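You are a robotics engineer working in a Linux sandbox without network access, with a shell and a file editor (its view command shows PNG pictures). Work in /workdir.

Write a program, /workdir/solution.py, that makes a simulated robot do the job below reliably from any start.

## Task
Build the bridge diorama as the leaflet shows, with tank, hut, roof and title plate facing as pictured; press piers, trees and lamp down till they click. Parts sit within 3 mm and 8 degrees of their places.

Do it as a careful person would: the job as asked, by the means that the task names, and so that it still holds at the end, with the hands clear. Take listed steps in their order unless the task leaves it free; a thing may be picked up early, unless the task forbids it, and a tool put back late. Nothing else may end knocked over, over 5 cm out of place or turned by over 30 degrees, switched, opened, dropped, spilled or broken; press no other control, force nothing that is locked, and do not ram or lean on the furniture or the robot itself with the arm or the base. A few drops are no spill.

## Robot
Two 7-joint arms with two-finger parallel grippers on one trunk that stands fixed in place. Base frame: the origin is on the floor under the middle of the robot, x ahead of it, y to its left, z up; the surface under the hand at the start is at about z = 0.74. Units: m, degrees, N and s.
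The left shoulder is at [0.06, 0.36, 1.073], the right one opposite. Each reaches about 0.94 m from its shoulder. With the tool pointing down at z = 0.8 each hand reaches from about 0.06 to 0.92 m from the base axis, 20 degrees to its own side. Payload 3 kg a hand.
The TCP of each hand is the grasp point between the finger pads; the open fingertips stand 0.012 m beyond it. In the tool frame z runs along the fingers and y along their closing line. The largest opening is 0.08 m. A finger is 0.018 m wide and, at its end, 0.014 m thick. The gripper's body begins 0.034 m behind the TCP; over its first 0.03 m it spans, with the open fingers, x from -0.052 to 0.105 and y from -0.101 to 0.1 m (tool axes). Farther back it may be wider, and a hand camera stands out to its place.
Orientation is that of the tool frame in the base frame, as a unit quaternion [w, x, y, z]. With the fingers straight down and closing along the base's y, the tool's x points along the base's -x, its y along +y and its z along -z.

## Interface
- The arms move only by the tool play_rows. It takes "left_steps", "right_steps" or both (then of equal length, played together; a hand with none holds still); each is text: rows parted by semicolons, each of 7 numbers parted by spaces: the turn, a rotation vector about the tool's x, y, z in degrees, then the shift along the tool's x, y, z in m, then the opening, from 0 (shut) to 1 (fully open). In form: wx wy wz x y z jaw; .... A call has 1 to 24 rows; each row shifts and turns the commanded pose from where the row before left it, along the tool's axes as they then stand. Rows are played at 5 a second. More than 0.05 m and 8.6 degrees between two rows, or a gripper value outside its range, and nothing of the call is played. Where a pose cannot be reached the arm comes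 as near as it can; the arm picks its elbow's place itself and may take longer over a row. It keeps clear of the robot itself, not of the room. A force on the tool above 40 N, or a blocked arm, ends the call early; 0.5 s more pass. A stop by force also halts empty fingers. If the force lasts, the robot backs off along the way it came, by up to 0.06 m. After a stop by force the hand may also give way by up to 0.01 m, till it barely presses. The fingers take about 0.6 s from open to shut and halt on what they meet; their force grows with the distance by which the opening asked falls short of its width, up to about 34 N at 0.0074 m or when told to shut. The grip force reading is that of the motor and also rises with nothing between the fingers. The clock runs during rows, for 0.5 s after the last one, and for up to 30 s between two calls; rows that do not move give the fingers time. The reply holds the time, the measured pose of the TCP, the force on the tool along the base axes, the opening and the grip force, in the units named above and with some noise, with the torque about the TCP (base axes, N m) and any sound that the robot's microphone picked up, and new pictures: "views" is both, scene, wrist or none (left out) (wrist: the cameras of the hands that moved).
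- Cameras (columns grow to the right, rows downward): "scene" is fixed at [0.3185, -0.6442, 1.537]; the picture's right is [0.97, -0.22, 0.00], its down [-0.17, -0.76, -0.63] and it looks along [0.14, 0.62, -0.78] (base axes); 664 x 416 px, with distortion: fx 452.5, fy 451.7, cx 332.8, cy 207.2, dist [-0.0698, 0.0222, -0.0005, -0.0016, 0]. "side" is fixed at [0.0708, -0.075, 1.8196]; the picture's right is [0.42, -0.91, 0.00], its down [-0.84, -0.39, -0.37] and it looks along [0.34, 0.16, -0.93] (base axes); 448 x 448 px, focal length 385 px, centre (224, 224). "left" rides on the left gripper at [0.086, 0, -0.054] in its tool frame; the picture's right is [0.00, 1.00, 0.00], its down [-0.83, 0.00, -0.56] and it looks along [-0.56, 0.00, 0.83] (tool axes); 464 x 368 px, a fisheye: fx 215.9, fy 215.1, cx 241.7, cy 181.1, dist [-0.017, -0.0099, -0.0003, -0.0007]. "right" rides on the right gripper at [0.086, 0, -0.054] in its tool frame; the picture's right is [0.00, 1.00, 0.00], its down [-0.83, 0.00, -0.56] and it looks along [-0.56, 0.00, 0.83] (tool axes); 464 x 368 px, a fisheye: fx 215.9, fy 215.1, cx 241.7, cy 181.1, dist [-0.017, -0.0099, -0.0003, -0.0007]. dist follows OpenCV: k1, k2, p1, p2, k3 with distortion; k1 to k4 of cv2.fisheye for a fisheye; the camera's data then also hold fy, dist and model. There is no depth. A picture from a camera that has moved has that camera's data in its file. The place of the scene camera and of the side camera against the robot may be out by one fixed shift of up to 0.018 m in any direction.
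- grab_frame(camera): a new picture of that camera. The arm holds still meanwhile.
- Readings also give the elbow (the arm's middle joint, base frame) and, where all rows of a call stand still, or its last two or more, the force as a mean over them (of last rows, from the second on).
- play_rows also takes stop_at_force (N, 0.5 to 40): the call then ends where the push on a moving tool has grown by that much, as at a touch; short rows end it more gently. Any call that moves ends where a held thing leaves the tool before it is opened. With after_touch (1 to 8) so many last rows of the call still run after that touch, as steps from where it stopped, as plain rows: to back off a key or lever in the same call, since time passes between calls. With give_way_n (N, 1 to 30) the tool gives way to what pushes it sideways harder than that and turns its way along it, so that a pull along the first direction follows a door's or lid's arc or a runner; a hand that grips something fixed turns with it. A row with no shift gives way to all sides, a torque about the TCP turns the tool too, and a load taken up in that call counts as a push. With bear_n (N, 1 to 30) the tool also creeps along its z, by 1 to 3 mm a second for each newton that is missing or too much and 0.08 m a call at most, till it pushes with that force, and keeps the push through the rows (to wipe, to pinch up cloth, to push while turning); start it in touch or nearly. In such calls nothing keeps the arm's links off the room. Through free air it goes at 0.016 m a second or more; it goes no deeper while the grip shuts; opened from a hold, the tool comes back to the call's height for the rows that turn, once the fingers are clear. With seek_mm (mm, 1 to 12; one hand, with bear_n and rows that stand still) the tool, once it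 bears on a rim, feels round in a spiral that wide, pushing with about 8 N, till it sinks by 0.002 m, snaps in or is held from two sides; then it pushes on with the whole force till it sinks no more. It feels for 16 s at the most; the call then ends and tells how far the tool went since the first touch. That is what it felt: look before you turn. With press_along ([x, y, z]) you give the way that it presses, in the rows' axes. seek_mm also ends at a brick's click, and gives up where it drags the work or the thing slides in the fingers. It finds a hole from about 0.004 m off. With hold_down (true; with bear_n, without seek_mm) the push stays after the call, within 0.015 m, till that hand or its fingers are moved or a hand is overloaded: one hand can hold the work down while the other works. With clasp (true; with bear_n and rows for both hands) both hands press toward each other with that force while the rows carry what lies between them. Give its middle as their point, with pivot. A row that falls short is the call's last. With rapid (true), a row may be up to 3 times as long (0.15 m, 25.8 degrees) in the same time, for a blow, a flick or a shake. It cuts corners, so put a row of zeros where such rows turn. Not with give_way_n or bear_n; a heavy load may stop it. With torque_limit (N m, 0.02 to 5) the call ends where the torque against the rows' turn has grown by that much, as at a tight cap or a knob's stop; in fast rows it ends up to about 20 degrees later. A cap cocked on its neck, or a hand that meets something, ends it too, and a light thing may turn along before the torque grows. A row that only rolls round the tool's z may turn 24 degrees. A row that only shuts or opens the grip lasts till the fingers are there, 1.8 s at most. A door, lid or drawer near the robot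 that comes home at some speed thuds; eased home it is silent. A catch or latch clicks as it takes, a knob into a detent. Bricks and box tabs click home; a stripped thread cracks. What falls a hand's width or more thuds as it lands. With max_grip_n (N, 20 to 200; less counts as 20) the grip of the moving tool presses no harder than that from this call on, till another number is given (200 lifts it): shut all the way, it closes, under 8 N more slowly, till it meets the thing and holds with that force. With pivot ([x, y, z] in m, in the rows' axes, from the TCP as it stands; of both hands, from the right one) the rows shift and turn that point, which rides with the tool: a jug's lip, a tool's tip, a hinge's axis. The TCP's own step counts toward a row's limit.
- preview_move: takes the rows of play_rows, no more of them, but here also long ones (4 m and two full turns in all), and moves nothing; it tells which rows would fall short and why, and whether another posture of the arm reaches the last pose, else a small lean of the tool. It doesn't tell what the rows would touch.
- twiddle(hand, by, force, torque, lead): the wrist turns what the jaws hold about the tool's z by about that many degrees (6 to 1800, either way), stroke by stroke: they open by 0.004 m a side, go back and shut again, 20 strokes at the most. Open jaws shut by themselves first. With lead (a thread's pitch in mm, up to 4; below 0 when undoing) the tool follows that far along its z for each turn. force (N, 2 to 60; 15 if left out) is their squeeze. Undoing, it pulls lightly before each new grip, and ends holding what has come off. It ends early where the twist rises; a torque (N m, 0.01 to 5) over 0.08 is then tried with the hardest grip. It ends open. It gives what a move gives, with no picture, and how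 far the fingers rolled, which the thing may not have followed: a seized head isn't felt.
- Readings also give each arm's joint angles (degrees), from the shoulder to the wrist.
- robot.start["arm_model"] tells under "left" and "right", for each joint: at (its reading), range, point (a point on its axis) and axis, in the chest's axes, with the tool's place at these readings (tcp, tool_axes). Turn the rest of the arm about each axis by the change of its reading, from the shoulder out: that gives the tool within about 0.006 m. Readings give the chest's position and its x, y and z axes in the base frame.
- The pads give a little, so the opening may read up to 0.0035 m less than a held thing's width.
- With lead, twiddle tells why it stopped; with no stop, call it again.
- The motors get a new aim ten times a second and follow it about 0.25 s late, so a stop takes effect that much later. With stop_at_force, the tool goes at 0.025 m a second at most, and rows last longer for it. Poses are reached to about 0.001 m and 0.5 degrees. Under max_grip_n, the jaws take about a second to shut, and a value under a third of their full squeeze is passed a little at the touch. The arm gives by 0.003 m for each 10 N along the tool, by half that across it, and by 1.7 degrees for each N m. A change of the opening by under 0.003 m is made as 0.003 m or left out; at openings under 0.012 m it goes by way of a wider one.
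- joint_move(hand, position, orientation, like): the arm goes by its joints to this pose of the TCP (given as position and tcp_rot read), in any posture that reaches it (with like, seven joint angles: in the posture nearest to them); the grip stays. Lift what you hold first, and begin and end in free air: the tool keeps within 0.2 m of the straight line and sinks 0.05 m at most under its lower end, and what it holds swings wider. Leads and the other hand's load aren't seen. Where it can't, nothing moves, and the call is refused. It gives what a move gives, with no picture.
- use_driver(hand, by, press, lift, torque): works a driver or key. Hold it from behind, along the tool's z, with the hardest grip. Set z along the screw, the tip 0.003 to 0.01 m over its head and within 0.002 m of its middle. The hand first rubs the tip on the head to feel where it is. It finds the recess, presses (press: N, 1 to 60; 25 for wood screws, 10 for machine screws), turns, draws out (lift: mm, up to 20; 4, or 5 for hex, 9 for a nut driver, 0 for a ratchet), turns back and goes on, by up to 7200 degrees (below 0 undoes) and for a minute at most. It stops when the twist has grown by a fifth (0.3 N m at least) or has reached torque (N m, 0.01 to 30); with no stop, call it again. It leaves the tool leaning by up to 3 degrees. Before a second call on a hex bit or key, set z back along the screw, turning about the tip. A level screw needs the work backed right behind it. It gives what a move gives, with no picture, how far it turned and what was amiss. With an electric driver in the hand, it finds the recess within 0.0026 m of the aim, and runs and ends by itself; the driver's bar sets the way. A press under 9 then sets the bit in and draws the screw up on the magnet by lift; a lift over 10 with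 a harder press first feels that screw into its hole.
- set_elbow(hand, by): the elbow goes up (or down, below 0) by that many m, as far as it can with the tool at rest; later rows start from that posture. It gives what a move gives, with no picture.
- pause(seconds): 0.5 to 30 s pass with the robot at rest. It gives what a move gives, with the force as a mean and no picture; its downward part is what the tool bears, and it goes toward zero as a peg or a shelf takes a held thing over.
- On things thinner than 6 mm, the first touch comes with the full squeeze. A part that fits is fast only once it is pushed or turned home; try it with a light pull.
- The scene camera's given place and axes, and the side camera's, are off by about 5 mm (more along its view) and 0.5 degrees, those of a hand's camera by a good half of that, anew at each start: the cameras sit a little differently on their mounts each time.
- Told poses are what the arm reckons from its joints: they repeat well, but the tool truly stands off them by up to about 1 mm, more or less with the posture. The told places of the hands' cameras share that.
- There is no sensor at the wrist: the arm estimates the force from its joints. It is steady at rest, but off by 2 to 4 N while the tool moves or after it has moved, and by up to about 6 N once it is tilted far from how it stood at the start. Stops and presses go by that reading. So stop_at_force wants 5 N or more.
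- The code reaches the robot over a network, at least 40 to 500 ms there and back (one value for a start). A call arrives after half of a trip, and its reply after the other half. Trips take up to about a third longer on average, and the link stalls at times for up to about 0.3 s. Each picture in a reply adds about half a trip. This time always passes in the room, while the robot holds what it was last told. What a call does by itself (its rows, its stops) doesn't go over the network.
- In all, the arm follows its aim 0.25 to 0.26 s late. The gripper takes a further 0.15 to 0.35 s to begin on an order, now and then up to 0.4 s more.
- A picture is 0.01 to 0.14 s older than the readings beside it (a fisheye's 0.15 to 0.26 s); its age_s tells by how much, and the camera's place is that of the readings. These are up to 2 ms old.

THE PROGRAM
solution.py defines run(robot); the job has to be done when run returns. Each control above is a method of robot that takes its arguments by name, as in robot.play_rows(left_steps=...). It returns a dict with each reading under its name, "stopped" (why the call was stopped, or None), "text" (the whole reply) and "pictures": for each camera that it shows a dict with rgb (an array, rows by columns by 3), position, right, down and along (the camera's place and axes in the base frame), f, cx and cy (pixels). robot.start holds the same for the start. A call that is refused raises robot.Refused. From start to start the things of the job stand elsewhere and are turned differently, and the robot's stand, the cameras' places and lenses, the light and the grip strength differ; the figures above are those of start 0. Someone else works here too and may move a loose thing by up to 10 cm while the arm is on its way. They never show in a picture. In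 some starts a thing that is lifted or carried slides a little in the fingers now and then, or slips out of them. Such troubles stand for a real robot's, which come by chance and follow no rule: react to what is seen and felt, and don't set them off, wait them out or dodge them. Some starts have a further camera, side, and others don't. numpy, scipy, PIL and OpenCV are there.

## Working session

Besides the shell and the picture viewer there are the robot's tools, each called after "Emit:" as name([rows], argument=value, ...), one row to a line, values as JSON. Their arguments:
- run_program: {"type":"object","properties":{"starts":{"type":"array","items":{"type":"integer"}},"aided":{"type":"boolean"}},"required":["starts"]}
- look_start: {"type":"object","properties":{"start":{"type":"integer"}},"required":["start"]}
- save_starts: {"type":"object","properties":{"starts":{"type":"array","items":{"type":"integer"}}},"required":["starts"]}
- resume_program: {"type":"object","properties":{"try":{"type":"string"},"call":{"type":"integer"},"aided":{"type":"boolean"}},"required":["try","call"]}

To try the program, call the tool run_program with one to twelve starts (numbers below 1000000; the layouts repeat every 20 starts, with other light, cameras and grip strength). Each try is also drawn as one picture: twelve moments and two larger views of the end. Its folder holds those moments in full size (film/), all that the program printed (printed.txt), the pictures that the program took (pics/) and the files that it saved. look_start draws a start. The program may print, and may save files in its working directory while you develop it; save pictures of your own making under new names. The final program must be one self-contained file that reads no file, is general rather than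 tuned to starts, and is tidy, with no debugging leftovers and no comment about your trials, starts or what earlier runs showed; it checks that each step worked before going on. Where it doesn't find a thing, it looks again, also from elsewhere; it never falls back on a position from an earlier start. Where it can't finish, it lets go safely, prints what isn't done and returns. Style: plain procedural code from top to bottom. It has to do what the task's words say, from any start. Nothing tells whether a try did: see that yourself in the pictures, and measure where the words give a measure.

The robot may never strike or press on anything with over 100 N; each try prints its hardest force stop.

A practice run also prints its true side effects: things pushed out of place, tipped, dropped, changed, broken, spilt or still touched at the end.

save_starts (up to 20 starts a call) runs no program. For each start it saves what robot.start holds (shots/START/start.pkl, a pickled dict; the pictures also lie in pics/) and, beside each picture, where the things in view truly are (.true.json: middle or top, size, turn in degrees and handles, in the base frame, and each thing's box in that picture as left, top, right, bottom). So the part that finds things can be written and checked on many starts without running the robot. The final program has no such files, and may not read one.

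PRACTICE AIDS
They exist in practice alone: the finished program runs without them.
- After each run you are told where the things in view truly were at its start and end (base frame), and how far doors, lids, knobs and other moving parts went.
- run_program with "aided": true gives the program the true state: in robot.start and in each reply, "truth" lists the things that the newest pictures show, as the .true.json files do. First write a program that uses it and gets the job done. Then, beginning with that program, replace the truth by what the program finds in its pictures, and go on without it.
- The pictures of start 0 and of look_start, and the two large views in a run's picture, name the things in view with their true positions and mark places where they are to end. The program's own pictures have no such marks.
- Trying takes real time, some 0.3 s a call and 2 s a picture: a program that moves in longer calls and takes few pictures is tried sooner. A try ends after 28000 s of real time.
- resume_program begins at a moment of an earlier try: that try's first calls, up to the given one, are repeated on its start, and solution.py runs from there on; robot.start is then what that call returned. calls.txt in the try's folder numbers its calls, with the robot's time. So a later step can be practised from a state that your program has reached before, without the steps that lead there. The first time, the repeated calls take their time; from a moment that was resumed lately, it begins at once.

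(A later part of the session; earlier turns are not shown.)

```bash
cd /workdir && cat src/32_fit* src/34_find*
```

```text
# ---------------------------------------------------------------- fitting models to edges

# How far a fit may be expected to shift (m) and turn (rad) a thing, along and about three axes.
ON_TABLE = np.array([0.02, 0.02, 1e-6, 1e-6, 1e-6, 0.3])
IN_FINGERS = np.array([0.0003, 0.0015, 0.002, 0.005, 0.005, 0.01])
IN_SEAT = np.array([0.0003, 0.0003, 0.0003, 1e-6, 1e-6, 0.005])
ANY_WAY = np.array([0.003, 0.003, 0.003, 0.06, 0.06, 0.06])
FALLEN = np.array([0.005, 0.005, 0.005, 0.2, 0.2, 0.2])


def scene_for(view, thing):
    """The thing, then the fingers and all else that may hide it or lie behind it."""
    return [thing] + fingers(view) + others(thing)


def edge_points(view, thing):
    """Points on the thing's visible edges, their pixels and normals, and the materials on both sides."""
    shape, eye = SHAPES[thing.kind], camera(view)[:3, 3]
    facing = shape.normals @ apply(inv(thing.pose), eye) + shape.offsets > 0
    start, end, left, right = shape.edges.T
    sharp = (shape.normals[left] * shape.normals[right]).sum(1) < 0.65
    shown = (facing[left] != facing[right]) | (facing[left] & sharp)
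    start, end = apply(thing.pose, shape.vertices[start[shown]]), apply(thing.pose, shape.vertices[end[shown]])
    spacing = 2 + 25 * shape.radius
    counts = np.round(np.linalg.norm(project(view, start) - project(view, end), axis=1) / spacing).astype(int)
    edge = np.repeat(np.arange(len(counts)), counts)
    share = (np.arange(len(edge)) - (np.cumsum(counts) - counts)[edge] + 0.5) / counts[edge]
    points = start[edge] + (end - start)[edge] * share[:, None]
    pixels = project(view, points)
    normals = unit(project(view, points + (end - start)[edge] * 1e-3) - pixels)[:, ::-1] * (-1, 1)
    probes = pixels + normals * np.array([0, -0.3, 0.3])[:, None, None]
    reach, material, surface, _ = (np.array(np.split(found, 3)) for found in
                                   trace(view, probes.reshape(-1, 2), scene_for(view, thing)))
    real = ((material[1] != material[2]) | ((surface[1] * surface[2]).sum(1) < 0.65)
            | (np.abs(reach[1] - reach[2]) > 4 * MM))
    keep = real & usable(view, pixels) & (reach[0] > np.linalg.norm(points - eye, axis=1) - 0.3 * MM)
    return points[keep], pixels[keep], normals[keep], material[1:, keep]


def edge_misfit(view, thing, reach):
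    """Edge points, how their pixels follow them, how far off the pictured edges lie and how surely."""
    points, pixels, normals, sides = edge_points(view, thing)
    if not len(points):
        return points, points, np.zeros(0), np.zeros(0)
    steps = np.arange(-2 * reach - 4, 2 * reach + 5) / 2
    lines = pixels[:, None] + normals[:, None] * steps[:, None]
    rgb = 1 + sum(sample(view.rgb, lines + side * normals[:, None, ::-1] * (-1, 1)) for side in (-1, 0, 1)) / 3
    light = (rgb / arms[view.hand].white) ** 1.8
    change = ndimage.gaussian_filter1d(light / light.mean((1, 2), keepdims=True), 1.2, axis=1, order=1)
    contrast = np.sqrt(change.mean(2) ** 2 + 9 * change.var(2))
    tone = tones(view, rgb)
    before, after = likeness(tone, sides[0][:, None]), likeness(tone, sides[1][:, None])
    fitting = (0.2 + before[:, :-8]) * (0.2 + after[:, 8:]) / 1.44
    reverse = (0.2 + after[:, :-8]) * (0.2 + before[:, 8:]) / 1.44
    fitting = fitting * np.minimum(1, 0.2 + fitting / reverse)
    low, middle, high = contrast[:, 3:-5], contrast[:, 4:-4], contrast[:, 5:-3]
    sure = ((middle >= low) & (middle > high)) * np.sqrt(fitting) * middle ** 2 / (middle ** 2 + 0.033 ** 2)
    best = np.arange(len(points)), (sure * np.exp(-(steps[4:-4] / reach) ** 2)).argmax(1)
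    offsets = steps[4:-4][best[1]] + ((high - low) / np.maximum(2 * middle - low - high, 1e-9))[best].clip(-1, 1) / 4
    slopes = np.stack([((project(view, points + axis) - pixels) * normals).sum(1) for axis in np.eye(3) * 1e-5], 1)
    return points, slopes / 1e-5, offsets, sure[best] / (1 + (offsets / (0.35 * reach)) ** 2)


def lever(pivot, points, slopes):
    """How edge pixels follow the shifts and turns of a frame that carries the points."""
    return np.c_[slopes @ pivot[:3, :3], np.cross(points - pivot[:3, 3], slopes) @ pivot[:3, :3]]


def refine(thing, views, freedom=ON_TABLE, axes=np.eye(3), reaches=(10, 8, 6, 4, 3, 2, 2)):
    """Moves a thing's pose onto its pictured edges; returns the share of edges that are then met."""
    moved, met = np.zeros(6), []
    for reach in reaches:
        pivot = frame(apply(thing.pose, SHAPES[thing.kind].middle), axes)
        stiffness, pull, met = np.diag(freedom ** -2.0), -moved / freedom ** 2, []
        for view in views:
            points, slopes, offsets, weights = edge_misfit(view, thing, reach)
            J = lever(pivot, points, slopes)
            stiffness, pull = stiffness + (J.T * weights) @ J, pull + (J.T * weights) @ offsets
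            met += list(weights)
        step = np.linalg.solve(stiffness, pull)
        thing.pose, moved = pivot @ twist(step) @ inv(pivot) @ thing.pose, moved + step
    return sum(met) / max(len(met), 20)


def calibrate(base, views):
    """Fits the base's pose together with the places of the cameras on the hands."""
    freedom = np.r_[ON_TABLE, np.tile(np.repeat([0.004, 0.006], 3), 2)]
    moved = np.zeros(18)
    for reach in (10, 10, 8, 6, 4, 3, 2, 2, 2):
        stiffness, pull = np.diag(freedom ** -2.0), -moved / freedom ** 2
        for view in views:
            points, slopes, offsets, weights = edge_misfit(view, base, reach)
            by_camera = -lever(camera(view), points, slopes)
            J = np.hstack([lever(base.pose, points, slopes)] + [by_camera * (view.hand == hand) for hand in HANDS])
            stiffness, pull = stiffness + (J.T * weights) @ J, pull + (J.T * weights) @ offsets
        step = np.linalg.solve(stiffness, pull)
        base.pose, moved = base.pose @ twist(step[:6]), moved + step
        for hand, change in zip(HANDS, step[6:].reshape(2, 6)):
            arms[hand].mount = arms[hand].mount @ twist(change)

# ---------------------------------------------------------------- finding things

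FLAT_BONUS = 0.05
# Heights (mm) of what a part can lie flat on: the table, the water, the rims in it, the banks.
LEVELS = (0, 12.7, 18.7, 42)


def level_grid(x0, x1, y0, y1, cell, height=TABLE):
    x, y = np.mgrid[x0:x1:cell, y0:y1:cell]
    return np.stack([x, y, np.full_like(x, height)], -1)


def square_grid(centre, half, cell):
    half = math.ceil(half / cell) * cell
    return level_grid(centre[0] - half, centre[0] + half + cell / 2, centre[1] - half,
                      centre[1] + half + cell / 2, cell, centre[2])


def covered(view, things, grid, only=None):
    """The cells of a level grid that things cover in a view; with only, their solids of these materials."""
    mask, eye = np.zeros(grid.shape[:2], np.uint8), camera(view)[:3, 3]
    cell = grid[1, 0, 0] - grid[0, 0, 0]
    for thing in things:
        for (material, _), corners in zip(SOLIDS[thing.kind], SHAPES[thing.kind].solids):
            if only is None or material.split()[0] in only:
                cells = (on_level(view, apply(thing.pose, corners) - eye, grid[0, 0, 2]) - grid[0, 0]) / cell
                cv2.fillConvexPoly(mask, cv2.convexHull((16 * cells[:, 1::-1]).astype(np.int32)), 1, shift=4)
    return mask


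def grown(mask, cells):
    return cv2.dilate(mask, cv2.getStructuringElement(cv2.MORPH_ELLIPSE, (2 * cells + 1,) * 2))


def evidence(view, materials, grid, known):
    """How much a grid's cells look like any of the materials, and which are seen past the known things."""
    pixels = project(view, grid)
    seen = usable(view, pixels) & (grown(covered(view, known + fingers(view), grid), 1) == 0)
    tone = tones(view, sample(view.rgb, pixels))
    like = np.max([likeness(tone, MATERIALS.index(name)) for name in materials], axis=0)
    if "table" not in materials:
        like = like * (1 - likeness(tone, 0))
    return (like * seen).astype(np.float32), seen


def overview(views, materials, grid, known):
    """The evidence of several views together; near views count most."""
    total, weights = 0, 1e-3
    for view in views:
        like, seen = evidence(view, materials, grid, known)
        weight = seen * np.linalg.norm(grid - camera(view)[:3, 3], axis=2) ** -4
        total, weights = total + like * weight, weights + weight
    return (total / weights).astype(np.float32), weights > 1e-2


def balance_white(views):
    """Takes the table's colour in each camera as its white."""
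    for hand in HANDS:
        grid = level_grid(0.42, 0.7, -0.55, 0.55, 0.01)
        pixels = [(view, project(view, grid)) for view in views if view.hand == hand]
        colours = np.concatenate([sample(view.rgb, at)[usable(view, at)] for view, at in pixels])
        arms[hand].white = np.median(colours[colours.sum(1) > np.median(colours.sum(1))], axis=0)
        for spread in (0.03, 0.015, 0.01):
            warmth, greenness, brightness = tones(pixels[0][0], colours)
            arms[hand].white = colours[(np.hypot(warmth, greenness) < spread) & (brightness > -0.45)].mean(0)


def measure_table(views):
    """Finds the table's front and back edges and its left end; walls stand behind and to the left."""
    grid = level_grid(0.1, 1.3, -0.75, 1.1, 0.005)
    bare = overview(views, ["table"], grid, [])[0]
    patches = ndimage.label(ndimage.binary_opening(bare > 0.6, iterations=3))[0]
    top = patches == np.bincount(patches[patches > 0]).argmax()
    world.front, world.back = grid[top.sum(1) > 15, 0, 0][[0, -1]]
    world.right, world.left = grid[0, top.sum(0) > 15, 1][[0, -1]]


def resting(kind, attitude, x, y):
    """The pose of a thing that lies on the table in this attitude, with its middle over x, y."""
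    shape = SHAPES[kind]
    middle = apply(attitude, shape.middle)
    return frame((x - middle[0], y - middle[1], TABLE - apply(attitude, shape.vertices)[:, 2].min())) @ attitude


def settled(kind, pose):
    """The pose in which a part would lie still on a level surface, righted from this one."""
    shape = SHAPES[kind]
    up = max((pose[:3, :3] @ rest[2, :3] for rest in stable_attitudes(shape)), key=lambda axis: axis[2])
    righting = Rotation.align_vectors((0, 0, 1), up)[0].as_matrix()
    x, y, z = apply(pose, shape.middle)
    flat = resting(kind, frame(axes=righting @ pose[:3, :3]), x, y)
    return min((shift(z=level) @ flat for level in LEVELS), key=lambda lying: abs(apply(lying, shape.middle)[2] - z))


def middle_of(thing):
    return apply(thing.pose, SHAPES[thing.kind].middle)


def variants(kind, pose):
    """The poses that are the same as this one for a part of this kind."""
    count = SYMMETRY.get(kind, 1)
    return [pose @ turn("z", 360 * i / count) for i in range(count)]


def nearest_variant(kind, pose, like):
    """The pose that is the same as this one for a part of this kind and most like another."""
    change, count = inv(pose) @ like, SYMMETRY.get(kind, 1)
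    angle = math.degrees(math.atan2(change[1, 0] - change[0, 1], change[0, 0] + change[1, 1]))
    return pose @ turn("z", angle if count > 2 else round(angle * count / 360) * 360 / count)


def both_ways(pose):
    return [pose, pose @ turn("z", 180)]


def mismatch(kind, pose, like):
    """By how many mm or degrees two poses of a part differ."""
    return max(apart(nearest_variant(kind, pose, like), like))


def clearest(views, point, known, count=3):
    """The nearest views that show a point."""
    def shows(view):
        pixel = project(view, np.array([point]))
        return (usable(view, pixel)[0] and trace(view, pixel, known + fingers(view))[0][0]
                > np.linalg.norm(point - camera(view)[:3, 3]) - 0.02)
    return sorted(filter(shows, views), key=lambda view: np.linalg.norm(camera(view)[:3, 3] - point))[:count]


def match_outline(kind, rests, views, centre, reach, known):
    """Scores and poses at which a kind's outline matches the pictures near a point, best first."""
    radius, materials = SHAPES[kind].radius, LOOKS[kind].split()
    cell, half = max(1.5 * MM, radius / 45), 1.25 * radius + 10 * MM
    patch, whole = square_grid(centre, half, cell), square_grid(centre, half + reach, cell)
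    pictures = [evidence(view, materials, whole, known)[0] for view in views]
    found = []
    for rest in rests:
        scan = []
        for yaw in range(0, 360, 6 if radius > 0.06 else 10):
            thing, total = Record(kind=kind, pose=resting(kind, turn("z", yaw) @ rest, *centre[:2])), 0
            for view, picture in zip(views, pictures):
                inside = covered(view, [thing], patch, materials)
                ring = grown(inside, 4) - grown(inside, 1)
                stencil = inside / (inside.sum() + 1) - ring / (ring.sum() + 1)
                total = total + cv2.matchTemplate(picture, stencil.astype(np.float32), cv2.TM_CCORR) / len(views)
            step = whole[np.unravel_index(total.argmax(), total.shape)] - patch[0, 0]
            scan.append((total.max(), frame(step) @ thing.pose))
        scores = np.array([score for score, _ in scan])
        found += [scan[i] for i in np.flatnonzero(scores == ndimage.maximum_filter1d(scores, 7, mode="wrap"))[:6]]
    return sorted(found, key=lambda entry: -entry[0])


def agreement(thing, views):
    """How well the pixels on and round a thing show the materials that they should, from 0 to 1."""
    shape = SHAPES[thing.kind]
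    points = apply(thing.pose, shape.skin[::len(shape.skin) // 700 + 1])
    likes, materials = [], []
    for view in views:
        pixels = project(view, points) + np.random.default_rng(0).normal(0, 3, (len(points), 2))
        _, material, _, index = trace(view, pixels, scene_for(view, thing))
        like = likeness(tones(view, sample(view.rgb, pixels[None])[0]), material)
        own = usable(view, pixels) & (index <= 0)
        likes, materials = np.r_[likes, like[own]], np.r_[materials, material[own]]
    weights = (np.bincount(materials.astype(int), minlength=1) + 10.0)[materials.astype(int)] ** -0.7
    return (likes * weights).sum() / max(weights.sum(), 2)


def rank(thing, poses, views, *freedom):
    """Quality and pose of each guess at a thing's pose after fitting it to the views, best first."""
    ranked = []
    for pose in poses:
        guess = Record(name=thing.name, kind=thing.kind, pose=pose)
        ranked.append((math.sqrt(refine(guess, views, *freedom) * agreement(guess, views)), guess.pose))
    return sorted(ranked, key=lambda entry: -entry[0])


def rank_fallen(thing, poses, views):
    """Like rank, for a part that may lie in any way; to lie flat is likelier, and to lean on nothing is not."""
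    loose = rank(thing, poses, views, FALLEN)
    flat = rank(thing, [settled(thing.kind, pose) for _, pose in loose[:5]], views)
    ranked = [(quality + FLAT_BONUS, pose) for quality, pose in flat]
    ranked += [(quality - 2 * FLAT_BONUS * (room_round(thing, pose) > 8 * MM), pose) for quality, pose in loose]
    return sorted(ranked, key=lambda entry: -entry[0])


def nudged(pose):
    """A pose and its near neighbours, so that a fit does not stay caught on the wrong edges."""
    return [pose] + [frame(axis * (1, 1, 0) * step * MM) @ pose for axis in pose[:3, :3].T if abs(axis[2]) < 0.6
                     for step in (-5, -2.5, 2.5, 5)]


def others(thing):
    return [other_thing for other_thing in world.things if other_thing.name != thing.name and not other_thing.lost]


def likely_places(thing, views, around=None, reach=0.15):
    """The middles of patches in a thing's colours that no other known thing accounts for, best first."""
    kind, known = thing.kind, others(thing)
    size, cell = min(SHAPES[kind].radius, 0.1), 3 * MM
    grid = level_grid(world.front, world.back, world.right, world.left, cell, TABLE + min(size / 3, 0.03))
    like = overview(views, ["paper"] if kind == "leaflet" else LOOKS[kind].split(), grid, known)[0]
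    bare, seen = overview(views, ["table"], grid, known)
    crowd = cv2.GaussianBlur(seen * (1 - bare), (0, 0), size / cell) * (kind not in FIXTURES)
    blobs, places = cv2.GaussianBlur(like, (0, 0), size / cell / 3) / (crowd + 0.05), []
    centre, reach = ((0, 0, 0), WORKSPACE) if around is None else (around, reach)
    blobs[np.linalg.norm((grid - centre)[..., :2], axis=2) > reach] = 0
    while len(places) < 10 and blobs.max() > 0.4:
        places.append(grid[np.unravel_index(blobs.argmax(), blobs.shape)])
        blobs[np.linalg.norm(grid - places[-1], axis=2) < size] = 0
    return places


def search(thing, views, *where):
    """The ranked guesses at the pose of a thing that rests on the table in one of its usual ways."""
    kind, known, matches = thing.kind, others(thing), []
    for centre in likely_places(thing, views, *where):
        near = clearest(views, centre, known)
        if near:
            leeway = 0.15 if kind == "leaflet" else 0.7 * min(SHAPES[kind].radius, 0.1)
            for _ in range(1 + (kind in FIXTURES)):
                found = match_outline(kind, USUAL_RESTS.get(kind, [UPRIGHT]), near, centre, leeway, known)
                centre = np.r_[middle_of(Record(kind=kind, pose=found[0][1]))[:2], centre[2]]
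                leeway = 0.03
            matches.append((found, near))
    best = max([found[0][0] for found, _ in matches], default=0)
    ranked = [entry for found, near in matches for entry in
              rank(thing, [pose for score, pose in found if score > max(0.7 * best, 0.2)], near)]
    return sorted(ranked, key=lambda entry: -entry[0])


def occupancy(thing, views, voxels):
    """How much the views speak for (1) or against (-1) a thing filling each voxel."""
    total, count = 0, 0
    for view in views:
        pixels = np.mgrid[:view.rgb.shape[1]:1.5, :view.rgb.shape[0]:1.5].T
        reach, material = (found.reshape(pixels.shape[:2]) for found in
                           trace(view, pixels.reshape(-1, 2), others(thing) + fingers(view))[:2])
        tone = tones(view, sample(view.rgb, pixels))
        like = np.max([likeness(tone, MATERIALS.index(name)) for name in LOOKS[thing.kind].split()], axis=0)
        expected = np.max([likeness(tone, np.roll(material, step, (0, 1))) for step in product((-1, 0, 1), repeat=2)], 0)
        at = project(view, voxels.reshape(len(voxels), -1, 3))
        seen = usable(view, at) & (np.linalg.norm(voxels - camera(view)[:3, 3], axis=3).reshape(at.shape[:2])
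                                   < sample(reach.astype(np.float32), at / 1.5) + 2 * MM)
        total, count = total + seen * sample((like - expected).astype(np.float32), at / 1.5), count + seen
    return np.where(count > 0, total / (count + 1), -0.3).reshape(voxels.shape[:3])


def search_fallen(thing, views, around):
    """The ranked guesses at the pose of a thing that may lie in any way, on the table or on other things."""
    shape, cell, rng = SHAPES[thing.kind], 3 * MM, np.random.default_rng(0)
    voxels = square_grid(np.r_[around[:2], TABLE], 0.17, cell)[:, :, None] + np.outer(np.arange(-2, 36), (0, 0, cell))
    field = occupancy(thing, views, voxels)
    chance = ndimage.gaussian_filter(np.maximum(field - 0.2, 0), shape.radius / cell / 4).ravel() ** 3 + 1e-30
    places = voxels.reshape(-1, 3)[rng.choice(len(chance), 1200, p=chance / chance.sum())]
    turns, skin = Rotation.random(1200, rng).as_matrix(), shape.skin[::len(shape.skin) // 120 + 1] - shape.middle

    def fill(places, turns):
        points = (skin @ turns.swapaxes(1, 2) + places[:, None] - voxels[0, 0, 0]) / cell
        return ndimage.map_coordinates(field, np.moveaxis(points, 2, 0), order=1, cval=-0.5).mean(1)

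    scores = fill(places, turns)
    for spread in np.geomspace(0.4, 0.03, 120):
        moved = places + rng.normal(0, spread * 0.015, places.shape)
        turned = Rotation.from_rotvec(rng.normal(0, spread * rng.random((len(places), 1)), places.shape)).as_matrix() @ turns
        tried = fill(moved, turned)
        better = tried > scores
        places[better], turns[better], scores[better] = moved[better], turned[better], tried[better]
    poses = []
    for i in np.argsort(-scores)[:400]:
        pose = frame(places[i], turns[i]) @ frame(-shape.middle)
        if len(poses) < 24 and scores[i] > 0.6 * scores.max() and all(mismatch(thing.kind, pose, kept) > 25 for kept in poses):
            poses.append(pose)
    return rank_fallen(thing, poses, views)


def in_sight(thing, view):
    """The share of a thing that a view would show."""
    skin = SHAPES[thing.kind].skin
    pixels = project(view, apply(thing.pose, skin[::len(skin) // 80 + 1]))
    return np.mean(usable(view, pixels) & (trace(view, pixels, scene_for(view, thing))[3] <= 0))


def marks_shown(thing, view):
    """How much a view speaks for or against a thing's strokes being where its pose puts them."""
    *edges, strokes = MARKS[thing.kind]
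    along = np.arange(min(strokes) - 1, max(strokes) + 1, 0.5)
    points = apply(thing.pose, np.array([[(x, *across) for x in along] for across in np.linspace(*edges, 7)]) * MM)
    pixels = project(view, points)
    reach, _, normal, _ = trace(view, pixels[3], scene_for(view, thing))
    toward_eye = camera(view)[:3, 3] - points[3]
    seen = (usable(view, pixels[3]) & (reach > np.linalg.norm(toward_eye, axis=1) - 0.5 * MM)
            & ((normal * unit(toward_eye)).sum(1) > 0.35))
    if seen.mean() < 0.5:
        return 0
    darkness = -np.log(sample(view.rgb, pixels).sum(2) + 5).mean(0)
    pattern = np.exp(-(along[:, None] - strokes) ** 2).sum(1)
    darkness, pattern = (unit(seen * (ndimage.gaussian_filter1d(line, 1.5) - ndimage.gaussian_filter1d(line, 5)) + 1e-9)
                         for line in (darkness, pattern))
    return (max(np.roll(pattern, step) @ darkness for step in range(-4, 5)) - 0.45) * seen.mean()


def lookalikes(thing, views):
    """A thing in each of the poses that could be taken for its present one, fitted to the views."""
    shape, guesses = SHAPES[thing.kind], []
    changes = [UPRIGHT] + LOOKALIKES.get(thing.kind, [])
    for tumble, change in product([UPRIGHT] + TUMBLES.get(thing.kind, []) * thing.tumbled, changes):
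        pose = thing.pose @ frame(shape.middle) @ tumble @ frame(-shape.middle) @ change
        guess = Record(name=thing.name, kind=thing.kind, pose=pose, quality=0)
        if thing.tumbled:
            guess.quality, guess.pose = rank_fallen(thing, [pose], views)[0]
        elif len(changes) == 2:
            lowest, low = (apply(T, shape.vertices)[:, 2].min() for T in (thing.pose, pose))
            guess.pose = frame((0, 0, lowest - low)) @ pose
            refine(guess, views)
        guesses.append(guess)
    return guesses


def settle_facing(thing, views):
    """Gives a thing that of its look-alike poses which the pixels favour; tells whether they do so clearly."""
    guesses = lookalikes(thing, views)
    scores = np.array([1000.0 * guess.quality for guess in guesses])
    for view in views:
        corners = np.concatenate([project(view, apply(guess.pose, SHAPES[thing.kind].vertices)) for guess in guesses])
        (left, top), (right, bottom) = corners.min(0), corners.max(0)
        pixels = np.mgrid[left:right:1.5, top:bottom:1.5].reshape(2, -1).T
        tone = tones(view, sample(view.rgb, pixels[None])[0])
        scores += [likeness(tone, trace(view, pixels, scene_for(view, guess))[1]) @ usable(view, pixels)
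                   + (300 * marks_shown(guess, view) if thing.kind in MARKS else 0) for guess in guesses]
    thing.pose = guesses[scores.argmax()].pose
    return all(mismatch(thing.kind, guess.pose, thing.pose) < 20
               for guess, score in zip(guesses, scores) if score > scores.max() - 35)


def map_clutter(views):
    """Points on whatever else stands on the table, carved out of the space through which bare table shows."""
    cell, layers = 0.01, 15
    grid = level_grid(world.front + 0.02, world.back + 0.05, -0.8, world.left - 0.02, cell)
    carved, strange = np.zeros((*grid.shape[:2], layers), bool), np.zeros(grid.shape[:2])
    for view in views:
        bare, seen = evidence(view, ["table"], grid, world.things)
        strange += seen * (1 - 2 * bare)
        patches = ndimage.label(ndimage.binary_opening(bare > 0.6, np.ones((3, 3))))[0]
        bare = ((patches > 0) & (np.bincount(patches.ravel())[patches] > 60)).astype(np.float32)
        eye = camera(view)[:3, 3]
        for layer in range(layers):
            beyond = on_level(view, grid + (0, 0, layer * cell) - eye) - grid[0, 0]
            carved[..., layer] |= sample(bare, beyond[..., 1::-1] / cell) > 0.6
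    footprint = ndimage.binary_opening((strange > 1.2) & ~carved[..., 0], np.ones((2, 2)))
    footprint = footprint | ndimage.binary_closing(footprint, iterations=3)
    solid = ndimage.binary_dilation(footprint[..., None] & (np.cumsum(carved, axis=2) == 0))
    world.clutter = np.argwhere(solid & ~ndimage.binary_erosion(solid)) * cell + grid[0, 0]
```

```bash
cd /workdir && cat src/40_arm* src/45_look*
```

```text
# ---------------------------------------------------------------- arm kinematics and clearance

POSTURE_WEIGHTS = np.array([0.3, 0.1, 1.0, 0.0, 0.5, 0.0, 0.0])
STRETCHED_ELBOW = math.radians(30)
PARKED = np.array([-0.3, -0.55, 0, 2.3, 0, 1.0, 0])
HAND_BALLS = np.array([(0, 0, -260, 60), (0, 0, -200, 60), (0, 0, -140, 60), (0, 0, -78, 56),
                       (0, 68, -72, 48), (0, -68, -72, 48), (0, -70, -140, 35),
                       (93, 0, -66, 24)]) * MM


def forward(hand, q):
    """Tool poses, joint places and joint axes for a batch of postures."""
    arm = arms[hand]
    R, t = np.tile(np.eye(3), (len(q), 1, 1)), np.zeros((len(q), 3))
    joints, axes = np.zeros((2, len(q), 7, 3))
    for i in range(7):
        joints[:, i], axes[:, i] = R @ arm.points[i] + t, R @ arm.axes[i]
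        K = np.cross(np.eye(3), arm.axes[i])
        angle = (q[:, i] - arm.zero[i])[:, None, None]
        R = R @ (np.eye(3) + np.sin(angle) * K + (1 - np.cos(angle)) * (K @ K))
        t = joints[:, i] - R @ arm.points[i]
    T = np.tile(np.eye(4), (len(q), 1, 1))
    T[:, :3, :3], T[:, :3, 3] = R, t
    return T @ arm.tool, joints, axes


def strain(hand, q):
    """How awkward postures are, and the slope of that."""
    low, high = arms[hand].limits
    near = np.maximum(0, q - high + 0.4) - np.maximum(0, low + 0.4 - q)
    return (POSTURE_WEIGHTS * q * q + 12 * near * near).sum(-1), 2 * POSTURE_WEIGHTS * q + 24 * near


def inverse(hand, targets, q, rounds=25, ease=0.0):
    """Postures near q that reach the targets, and their strain (infinite where none does)."""
    low, high = arms[hand].limits
    for k in range(rounds):
        T, joints, axes = forward(hand, q)
        error = np.c_[targets[:, :3, 3] - T[:, :3, 3], 0.3 * rotvec(targets[:, :3, :3] @ T[:, :3, :3].swapaxes(1, 2))]
        Jt = np.concatenate([np.cross(axes, T[:, None, :3, 3] - joints), 0.3 * axes], 2)
        J = Jt.swapaxes(1, 2)
        relief = np.clip(-ease * strain(hand, q)[1], -0.1, 0.1)[..., None] * (k < rounds - 6)
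        step = relief + Jt @ np.linalg.solve(J @ Jt + 2e-4 * np.eye(6), error[..., None] - J @ relief)
        q = q + step[..., 0] * 0.4 / np.maximum(0.4, np.abs(step).max(1))
        if ease and k < rounds / 3:
            middle = (low[6] + high[6]) / 2
            q[:, 6] = middle + (q[:, 6] - middle + math.pi) % (2 * math.pi) - math.pi
            q[:, :6] = np.clip(q[:, :6], low[:6] + 0.06, high[:6] - 0.06)
        else:
            q = np.clip(q, low + 0.06, high - 0.06)
    return q, np.where(np.linalg.norm(error, axis=1) < MM, strain(hand, q)[0], np.inf)


def postures(hand, targets):
    """The easiest posture for each target pose, and its strain."""
    targets = np.repeat(np.array(targets), 3, axis=0)
    offset = targets[:, :3, 3] - arms[hand].points[0]
    seeds = np.tile([[0, 0.3, 0, 2.2, roll, 0.7, 0] for roll in (-1, 0, 1)], (len(targets) // 3, 1))
    seeds[:, 0] = -SIDE[hand] * np.arctan2(offset[:, 1], offset[:, 0])
    q, cost = inverse(hand, targets, seeds, rounds=50, ease=0.08)
    best = cost.reshape(-1, 3).argmin(1) + np.arange(0, len(cost), 3)
    return q[best], cost[best]


def arm_balls(hand, q):
    """Centres and radii of balls: four up to the elbow, eight down to the flange, then on hand and load."""
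    T, joints, axes = forward(hand, q)
    shoulder, bend, elbow, wrist = joints[:, [0, 2, 3, 4]].transpose(1, 0, 2)
    links = [shoulder - (0, 0, 0.27), shoulder - (0, 0, 0.14), shoulder, (shoulder + bend) / 2, elbow,
             (2 * elbow + wrist) / 3, (elbow + 2 * wrist) / 3, wrist + 0.05 * axes[:, 5],
             wrist - 0.05 * axes[:, 5]]
    riders = np.r_[HAND_BALLS, [(0, side * (arms[hand].jaw * 0.04 + 0.011), -0.006, 0.024) for side in BOTH]]
    load = arms[hand].load
    if load:
        skin = SHAPES[load.kind].skin
        riders = np.r_[riders, [(*point, 0.006) for point in apply(inv(load.held), skin[::len(skin) // 40])]]
    riding = riders[:, :3] @ T[:, :3, :3].swapaxes(1, 2) + T[:, None, :3, 3]
    return (np.concatenate([np.stack(links, 1), riding], 1),
            np.r_[0.11, 0.1, 0.11, 0.09, 0.11, 0.1, 0.1, 0.075, 0.075, riders[:, 3]])


def other(hand):
    return HANDS[hand == "left"]


def obstacles(without=None):
    """Points on all that stands on the table."""
    return np.concatenate([world.clutter] + [apply(thing.pose, SHAPES[thing.kind].skin) for thing in
                                             world.things if thing.name != getattr(without, "name", None) and not thing.hand])


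def arm_clearance(hand, q, tree, in_transit=False, beside=PARKED):
    """Least room round an arm per posture, the other arm standing beside it; in transit also round the hand."""
    centres, radii = arm_balls(hand, q)
    own = np.linalg.norm(centres[:, 9:17, None] - centres[:, None, :4], axis=3) - radii[9:17, None] - radii[:4]
    span = slice(4, None if in_transit else 12)
    room = np.minimum(tree.query(centres[:, span], distance_upper_bound=0.2)[0], centres[:, span, 2] - TABLE)
    walls = (np.array([world.back, world.left]) + 0.01 - centres[:, span, :2]).min(2)
    room = np.minimum(room, walls) - radii[span]
    if in_transit and arms[hand].load:
        room = np.c_[room, centres[:, -1, :2] - (world.front, world.right)]
    theirs, their_radii = arm_balls(other(hand), np.atleast_2d(beside))
    between = np.linalg.norm(centres[:, 4:, None] - theirs[:, None], axis=3) - radii[4:, None] - their_radii
    return np.minimum.reduce([room.min(1), between.min((1, 2)) - 0.01, own.min((1, 2)) + 0.02])


# ---------------------------------------------------------------- moving

def tool_pose(hand):
    w, x, y, z = world.reading[hand + "_tcp_rot"]
    return frame(world.reading[hand + "_position"], Rotation.from_quat([x, y, z, w]).as_matrix())


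def take_reading(reply):
    world.reading = reply
    for hand in HANDS:
        arms[hand].q = np.radians(reply[hand + "_joint angles"])


def take_reply(hand, reply):
    """Notes what a move has reported; returns why the arm stopped early, if it did."""
    take_reading(reply)
    world.heard += str(reply.get("heard", ""))
    if reply["stopped"]:
        arms[hand].aim = tool_pose(hand)
        if arms[hand].load and "left the tool" in reply["stopped"]:
            raise Trouble(f"the {arms[hand].load.kind} has slipped out of the fingers")
    return reply["stopped"]


def play(hand, rows, **options):
    """Plays rows and follows the commanded pose; returns why the arm stopped early, if it did."""
    arm = arms[hand]
    for i in range(0, len(rows), 24):
        text = ";".join(" ".join(f"{v:.6f}" for v in (*np.degrees(row[3:]), *row[:3], arm.jaw))
                        for row in rows[i:i + 24])
        if take_reply(hand, world.robot.play_rows(**{hand + "_steps": text}, **options)):
            return world.reading["stopped"]
        for row in rows[i:i + 24]:
            arm.aim = arm.aim @ twist(row)
    return None


def glide(hand, *targets, step=0.03, rest=1, **options):
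    """Moves the tool along straight lines through the targets."""
    rows, at = [], arms[hand].aim
    for target in targets:
        way, spin = target[:3, 3] - at[:3, 3], rotvec(inv(at) @ target)
        count = int(max(np.linalg.norm(way) / step, np.linalg.norm(spin) / 0.13)) + 1
        for _ in range(count):
            rows.append(np.r_[at[:3, :3].T @ way, spin] / count)
            at = at @ twist(rows[-1])
    return play(hand, rows + [np.zeros(6)] * rest, **options)


def set_jaws(hand, millimetres):
    arms[hand].jaw = min(1.0, millimetres / 80)
    play(hand, [np.zeros(6)])


def swing(hand, q, target):
    """One move by the joints; a move that the robot refuses is made in two halves or, if short, straight."""
    arm = arms[hand]
    x, y, z, w = Rotation.from_matrix(target[:3, :3]).as_quat().tolist()
    try:
        reply = world.robot.joint_move(hand=hand, position=target[:3, 3].tolist(),
                                       orientation=[w, x, y, z], like=np.degrees(q).tolist())
        arm.aim = target
        stopped = take_reply(hand, reply)
    except world.robot.Refused:
        if np.abs(q - arm.q).max() > 0.4:
            half = (q + arm.q) / 2
            swing(hand, half, forward(hand, half[None])[0][0])
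            return swing(hand, q, target)
        stopped = glide(hand, target)
    if stopped or apart(tool_pose(hand), target)[0] > 5:
        arm.aim = tool_pose(hand)
        raise Trouble(f"the {hand} arm was stopped on its way")


def route(hand, goal, beside=PARKED):
    """Postures that lead the arm to the goal posture with room to spare, or None."""
    start, tree = arms[hand].q, cKDTree(obstacles())
    low, high = arms[hand].limits

    def raised(q, height):
        lifted, cost = inverse(hand, shift(0, 0, height) @ forward(hand, q[None])[0], q[None])
        leaned = q - np.array([0, 1, 0, 0.3, 0, -0.7, 0]) * height / 450
        return lifted[0] if np.isfinite(cost[0]) else np.clip(leaned, low + 0.06, high - 0.06)

    def free(i, j):
        count = int(np.abs(stops[j] - stops[i]).max() / 0.06) + 3
        growth = np.linspace(0, 0.004 * count, count)
        wanted = np.minimum(0.03, np.minimum(room[i] + growth, room[j] + growth[::-1])) - 0.003
        return (arm_clearance(hand, np.linspace(stops[i], stops[j], count), tree, True, beside) > wanted).all()

    stops = np.array([start, goal])
    room = np.minimum(0.03, arm_clearance(hand, stops, tree, True, beside))
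    room -= 0.3 * np.abs(room) + 0.002
    if free(0, 1):
        return [goal]
    stops = np.array([start, goal] + [raised(q, height) for height in (50, 110, 200, 320)
                                      for q in (start, goal, (start + goal) / 2)])
    stops = np.r_[stops, np.clip(stops[8:] + np.random.default_rng(0).normal(0, 0.4, (6, 6, 7)),
                                 low + 0.1, high - 0.1).reshape(-1, 7)]
    room = np.r_[room, [0.03] * (len(stops) - 2)]
    legs = 0.6 + np.linalg.norm((stops[:, None] - stops) * (1, 1, 1, 1, 0.6, 0.6, 0.3), axis=2)
    cramped = 2 + np.flatnonzero(arm_clearance(hand, stops[2:], tree, True, beside) < 0.03)
    legs[cramped] = legs[:, cramped] = legs[0, 1] = legs[1, 0] = np.inf
    proven = set()
    while True:
        lengths, toward_goal = dijkstra(legs, indices=1, return_predecessors=True)
        if np.isinf(lengths[0]):
            return None
        way = [0]
        while way[-1] != 1:
            way.append(toward_goal[way[-1]])
        for i, j in zip(way, way[1:]):
            if (i, j) not in proven and not free(i, j):
                legs[i, j] = legs[j, i] = np.inf
                break
            proven.add((i, j))
        else:
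            return list(stops[way[1:]])


def follow_route(hand, q, target):
    way = route(hand, q, arms[other(hand)].q)
    if way is None:
        raise Trouble(f"the {hand} arm has no free way")
    for via in way[:-1]:
        swing(hand, via, forward(hand, via[None])[0][0])
    swing(hand, q, target)


def park(hand):
    """Folds an arm up on its own side, out of the other's way."""
    if not arms[hand].parked:
        q = np.r_[PARKED[:6], arms[hand].q[6].clip(-2.5, 1.0)]
        follow_route(hand, q, forward(hand, q[None])[0][0])
        arms[hand].parked = True


def travel(hand, q, target):
    """Takes the tool to a pose in free air, in the posture q."""
    park(other(hand))
    arms[hand].parked = False
    follow_route(hand, q, target)


def set_up(robot):
    start = robot.start
    world.robot, world.heard, world.things = robot, "", []
    world.doubt, world.dice = 0, np.random.default_rng(0)
    for hand in HANDS:
        model, chest = start["arm_model"][hand], np.array(start["chest position"])
        axes = Rotation.from_matrix(np.array(model["tool_axes"]).T).as_matrix()
        arms[hand] = Record(zero=np.radians(model["at"]), limits=np.radians(model["range"]).T,
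                            points=model["point"] + chest, axes=unit(model["axis"]),
                            tool=frame(model["tcp"] + chest, axes), jaw=1.0, load=None, parked=False)
        arms[hand].limits[0, 3] = STRETCHED_ELBOW
    take_reading(start)
    for hand in HANDS:
        arm, picture = arms[hand], start["pictures"][hand]
        arm.aim = tool_pose(hand)
        arm.mount = arm.told_mount = inv(arm.aim) @ told_camera(picture)

# ---------------------------------------------------------------- looking

SWEEP_HEIGHT = 1.06
SWEEP = [(0.42, 0.42, 30), (0.7, 0.42, 10), (0.7, 0.1, 10), (0.42, 0.1, 30)]
# Bearing, slants and distance of the views by which the cameras are calibrated.
BASE_VIEWS = [(60, (15, 26, 35), 0.25), (120, (35, 45), 0.17), (160, (15, 26, 35), 0.25),
              (200, (35, 45), 0.15), (240, (15, 26, 35), 0.25), (300, (26, 40), 0.2)]
SEEN_FROM_AFAR = 0.34
SEEN_FROM_NEAR = 0.38


def snapshot(hand):
    play(hand, [np.zeros(6)])
    view = make_view(hand, world.robot.grab_frame(camera=hand)["pictures"][hand])
    load = arms[hand].load
    if load:
        load.pose = view.tool @ inv(load.held)
    return view


def look_from(hands, poses):
    """A picture from the easiest of these tool poses, or None if none can be reached."""
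    tree, choices = cKDTree(obstacles()), []
    for hand in hands if poses else []:
        q, cost = postures(hand, poses)
        cost = cost + 0.5 * np.abs(q - arms[hand].q).max(1) + 1.5 * arms[hand].parked
        free = np.isfinite(cost) & (arm_clearance(hand, q, tree, True) > 0.015)
        choices += [(cost[i], hand, q[i], poses[i]) for i in np.flatnonzero(free)]
    for _, hand, q, pose in sorted(choices, key=lambda choice: choice[0])[:4]:
        if route(hand, q):
            travel(hand, q, pose)
            return snapshot(hand)
    return None


def look_at(point, bearings, slants, distance, hands=HANDS):
    """A picture of a point from one of these bearings and slants, past the leaflet."""
    poses = []
    for bearing, slant, tilt in product(bearings, slants, (26, 40)):
        axes = turn("z", bearing + 180) @ turn("y", tilt - slant) @ DOWN
        toward_eye = apply(turn("z", bearing) @ turn("y", slant), (0, 0, 1))
        line = apply(inv(world.leaflet.pose), point + np.outer(np.linspace(0, distance, 12), toward_eye))
        if outside(SHAPES["leaflet"], line).min() > 0.01:
            poses.append(frame(point + distance * toward_eye - apply(axes, arms["left"].mount[:3, 3])) @ axes)
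    return look_from(hands, poses)


def sweep(offset=0):
    """Pictures of the whole table from above, by both hands."""
    views = [look_from([hand], [frame((x - offset, (y + offset) * SIDE[hand], SWEEP_HEIGHT + extra))
                                @ turn("y", pitch) @ DOWN for extra in (0, 0.05)])
             for hand in HANDS for x, y, pitch in SWEEP]
    return [view for view in views if view]


def find(kind, views, *where):
    """Adds a thing of this kind to the known ones if the views show one that is not known yet."""
    thing = Record(kind=kind, name=len(world.things), hand=None, seat=None, lost=False, examined=False,
                   misses=0, handled=False, clicked=False, tumbled=False, sure=False)
    ranked = search(thing, views, *where)
    if ranked and ranked[0][0] > SEEN_FROM_AFAR:
        thing.pose = ranked[0][1]
        world.things.append(thing)
        return thing
    return None


def survey():
    """Finds the table, the base, the leaflet and the parts, and calibrates the cameras on the base."""
    world.back, world.left, world.base, world.leaflet = 1.3, 0.64, None, None
    world.clutter = level_grid(0.55, 1.3, -0.8, 0.8, 0.02, SWEEP_HEIGHT - 0.055).reshape(-1, 3)
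    for hand in HANDS:
        glide(hand, frame((0, 0, max(0, SWEEP_HEIGHT - arms[hand].aim[2, 3]))) @ arms[hand].aim)
    views, offsets = [], [0, -0.1, 0.08]
    while offsets and not world.leaflet:
        views += sweep(offsets.pop(0))
        balance_white(views)
        measure_table(views)
        world.base = world.base or find("base", views)
        world.leaflet = world.base and find("leaflet", views, middle_of(world.base), 0.55)
    if not world.leaflet:
        raise Trouble("the base and its leaflet are not to be seen")
    map_clutter(views)
    near = [look_at(middle_of(world.base), (bearing - 20, bearing, bearing + 20), slants, distance, [hand])
            for hand, (bearing, slants, distance) in product(HANDS[::-1], BASE_VIEWS)]
    near = [view for view in near if view]
    views += near
    calibrate(world.base, views)
    world.base.pose = rank(world.base, both_ways(world.base.pose), near)[0][1]
    calibrate(world.base, views)
    missing = sorted((kind for kind, *_ in STEPS), key=list(LOOKS).index)
    while True:
        missing = [kind for kind in missing if not find(kind, views)]
        if not missing or not offsets:
            break
        views += sweep(offsets.pop(0))
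    map_clutter(views)


def follow_base(views):
    """Fits the base afresh, as the arm sees it from here; what sits on it goes along."""
    base, before = world.base, world.base.pose
    if refine(base, views) < 0.2:
        ranked = search(base, views, middle_of(base))
        found = ranked[0][1] if ranked and ranked[0][0] > SEEN_FROM_AFAR else before
        base.pose = min(both_ways(found), key=lambda pose: apart(pose, before)[1])
    for part in world.things:
        if part.seat is not None:
            part.pose = base.pose @ part.seat
    if np.max(apart(before, base.pose)) > 8:
        raise Trouble("the base has been moved")


def spot_again(part, views):
    """Finds a part at its last place or, unless that was examined, near by; tells whether the views show it."""
    quality, pose = rank(part, nudged(part.pose), views)[0]
    skin = SHAPES[part.kind].skin
    last_place = cKDTree(apply(pose, skin))
    for rival_quality, rival in [] if part.examined else search(part, views, middle_of(part), 0.16)[:3]:
        overlaps = last_place.query(apply(rival, skin))[0].min() < 3 * MM
        if mismatch(part.kind, rival, pose) > 5 and (overlaps or quality < SEEN_FROM_NEAR + 0.1):
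            rival_quality, rival = rank(part, nudged(rival), views)[0]
            if rival_quality > quality + 0.04 * (mismatch(part.kind, rival, part.pose) > 10):
                quality, pose = rival_quality, rival
    if quality > SEEN_FROM_NEAR:
        part.sure = part.sure and mismatch(part.kind, pose, part.pose) < 10
        part.pose = pose
    return quality > SEEN_FROM_NEAR


def check_neighbours(part, view):
    """Follows the loose parts near by that are no longer where they were."""
    for thing in world.things:
        if (thing is not part and thing.kind not in FIXTURES and thing.seat is None and not thing.lost
                and np.linalg.norm(middle_of(thing) - view.tool[:3, 3]) < 0.22
                and in_sight(thing, view) > 0.8 and agreement(thing, [view]) < 0.4):
            spot_again(thing, [view])


def look_round(point, views, slants, distance):
    """Adds a picture of a point from a side that the views have not had yet."""
    taken = [unit((camera(view)[:3, 3] - point)[:2]) for view in views]
    bearings = [bearing for bearing in range(0, 360, 20)
                if all(side @ turn("z", bearing)[:2, 0] < 0.5 for side in taken)]
    view = look_at(point, bearings, slants, distance)
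    views += [view] if view else []
    return view


def all_round(point, views, count, distance):
    """The views, filled up to a number with pictures of a point from other sides."""
    while len(views) < count and look_round(point, views, (30, 42), distance):
        pass
    return views


def make_sure(part, views):
    """Adds views of a part from more sides until it is clear which way it faces."""
    near = views[:1]
    while not part.sure and not settle_facing(part, views) and len(near) < 4:
        if not look_round(middle_of(part), near, (50, 60), 0.16):
            break
        views.append(near[-1])
    part.sure = True


def examine(part, point):
    """Looks at a place from several sides; tells whether the part lies there, in whatever way."""
    views = all_round(np.r_[point[:2], TABLE + 0.01], [], 4, 0.24)
    if len(views) < 2:
        return False
    found = [(quality + FLAT_BONUS, pose) for quality, pose in search(part, views, point, 0.2)[:1]]
    found += search_fallen(part, views, point)
    quality, pose = max(found, key=lambda entry: entry[0], default=(0, None))
    if quality > SEEN_FROM_NEAR:
        part.pose, part.lost, part.examined = pose, False, True
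        part.sure, part.tumbled = False, part.kind in TUMBLES
        make_sure(part, views)
    return quality > SEEN_FROM_NEAR


def hunt(part):
    """Looks for a part that is not where it was: there, on the base, then over the whole table."""
    if not (examine(part, middle_of(part)) or examine(part, middle_of(world.base))
            or any(examine(part, place) for place in likely_places(part, sweep())[:4])):
        raise Trouble(f"a {part.kind} is not to be seen")


def look_over():
    """Pictures of the diorama from all sides."""
    views = all_round(middle_of(world.base), [], 4, 0.24)
    follow_base(views)
    return views


def clearly_turned(part, views):
    """Whether the views show a part clearly facing another way than it should."""
    guess = Record(**vars(part))
    return settle_facing(guess, views) and mismatch(part.kind, guess.pose, part.pose) > 45


def sits_right(part, views):
    """Measures whether a part is at its seat; if not, it counts as lost."""
    as_seated = rank(part, [part.pose], views, IN_SEAT)[0][0]
    quality, pose = rank(part, nudged(part.pose), views, ANY_WAY)[0]
    middle = frame(SHAPES[part.kind].middle)
    distance, angle = apart(part.pose @ middle, pose @ middle)
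    elsewhere = quality > as_seated + 0.04 and (distance > 2.3 or angle > 6)
    if as_seated < 0.3 or elsewhere or clearly_turned(part, views):
        part.pose, part.seat, part.lost = pose, None, True
    return not part.lost


def is_seated(part, hand, doubtful):
    """Checks a part that a hand has just left: by one picture, and in doubt from more sides."""
    views = [snapshot(hand)]
    follow_base(views)
    quality, pose = rank(part, nudged(part.pose), views)[0]
    if (not doubtful and quality > SEEN_FROM_NEAR and mismatch(part.kind, pose, part.pose) < 1.5
            and not clearly_turned(part, views)):
        return True
    follow_base(all_round(middle_of(part), views, 3, 0.18))
    return sits_right(part, views)
```

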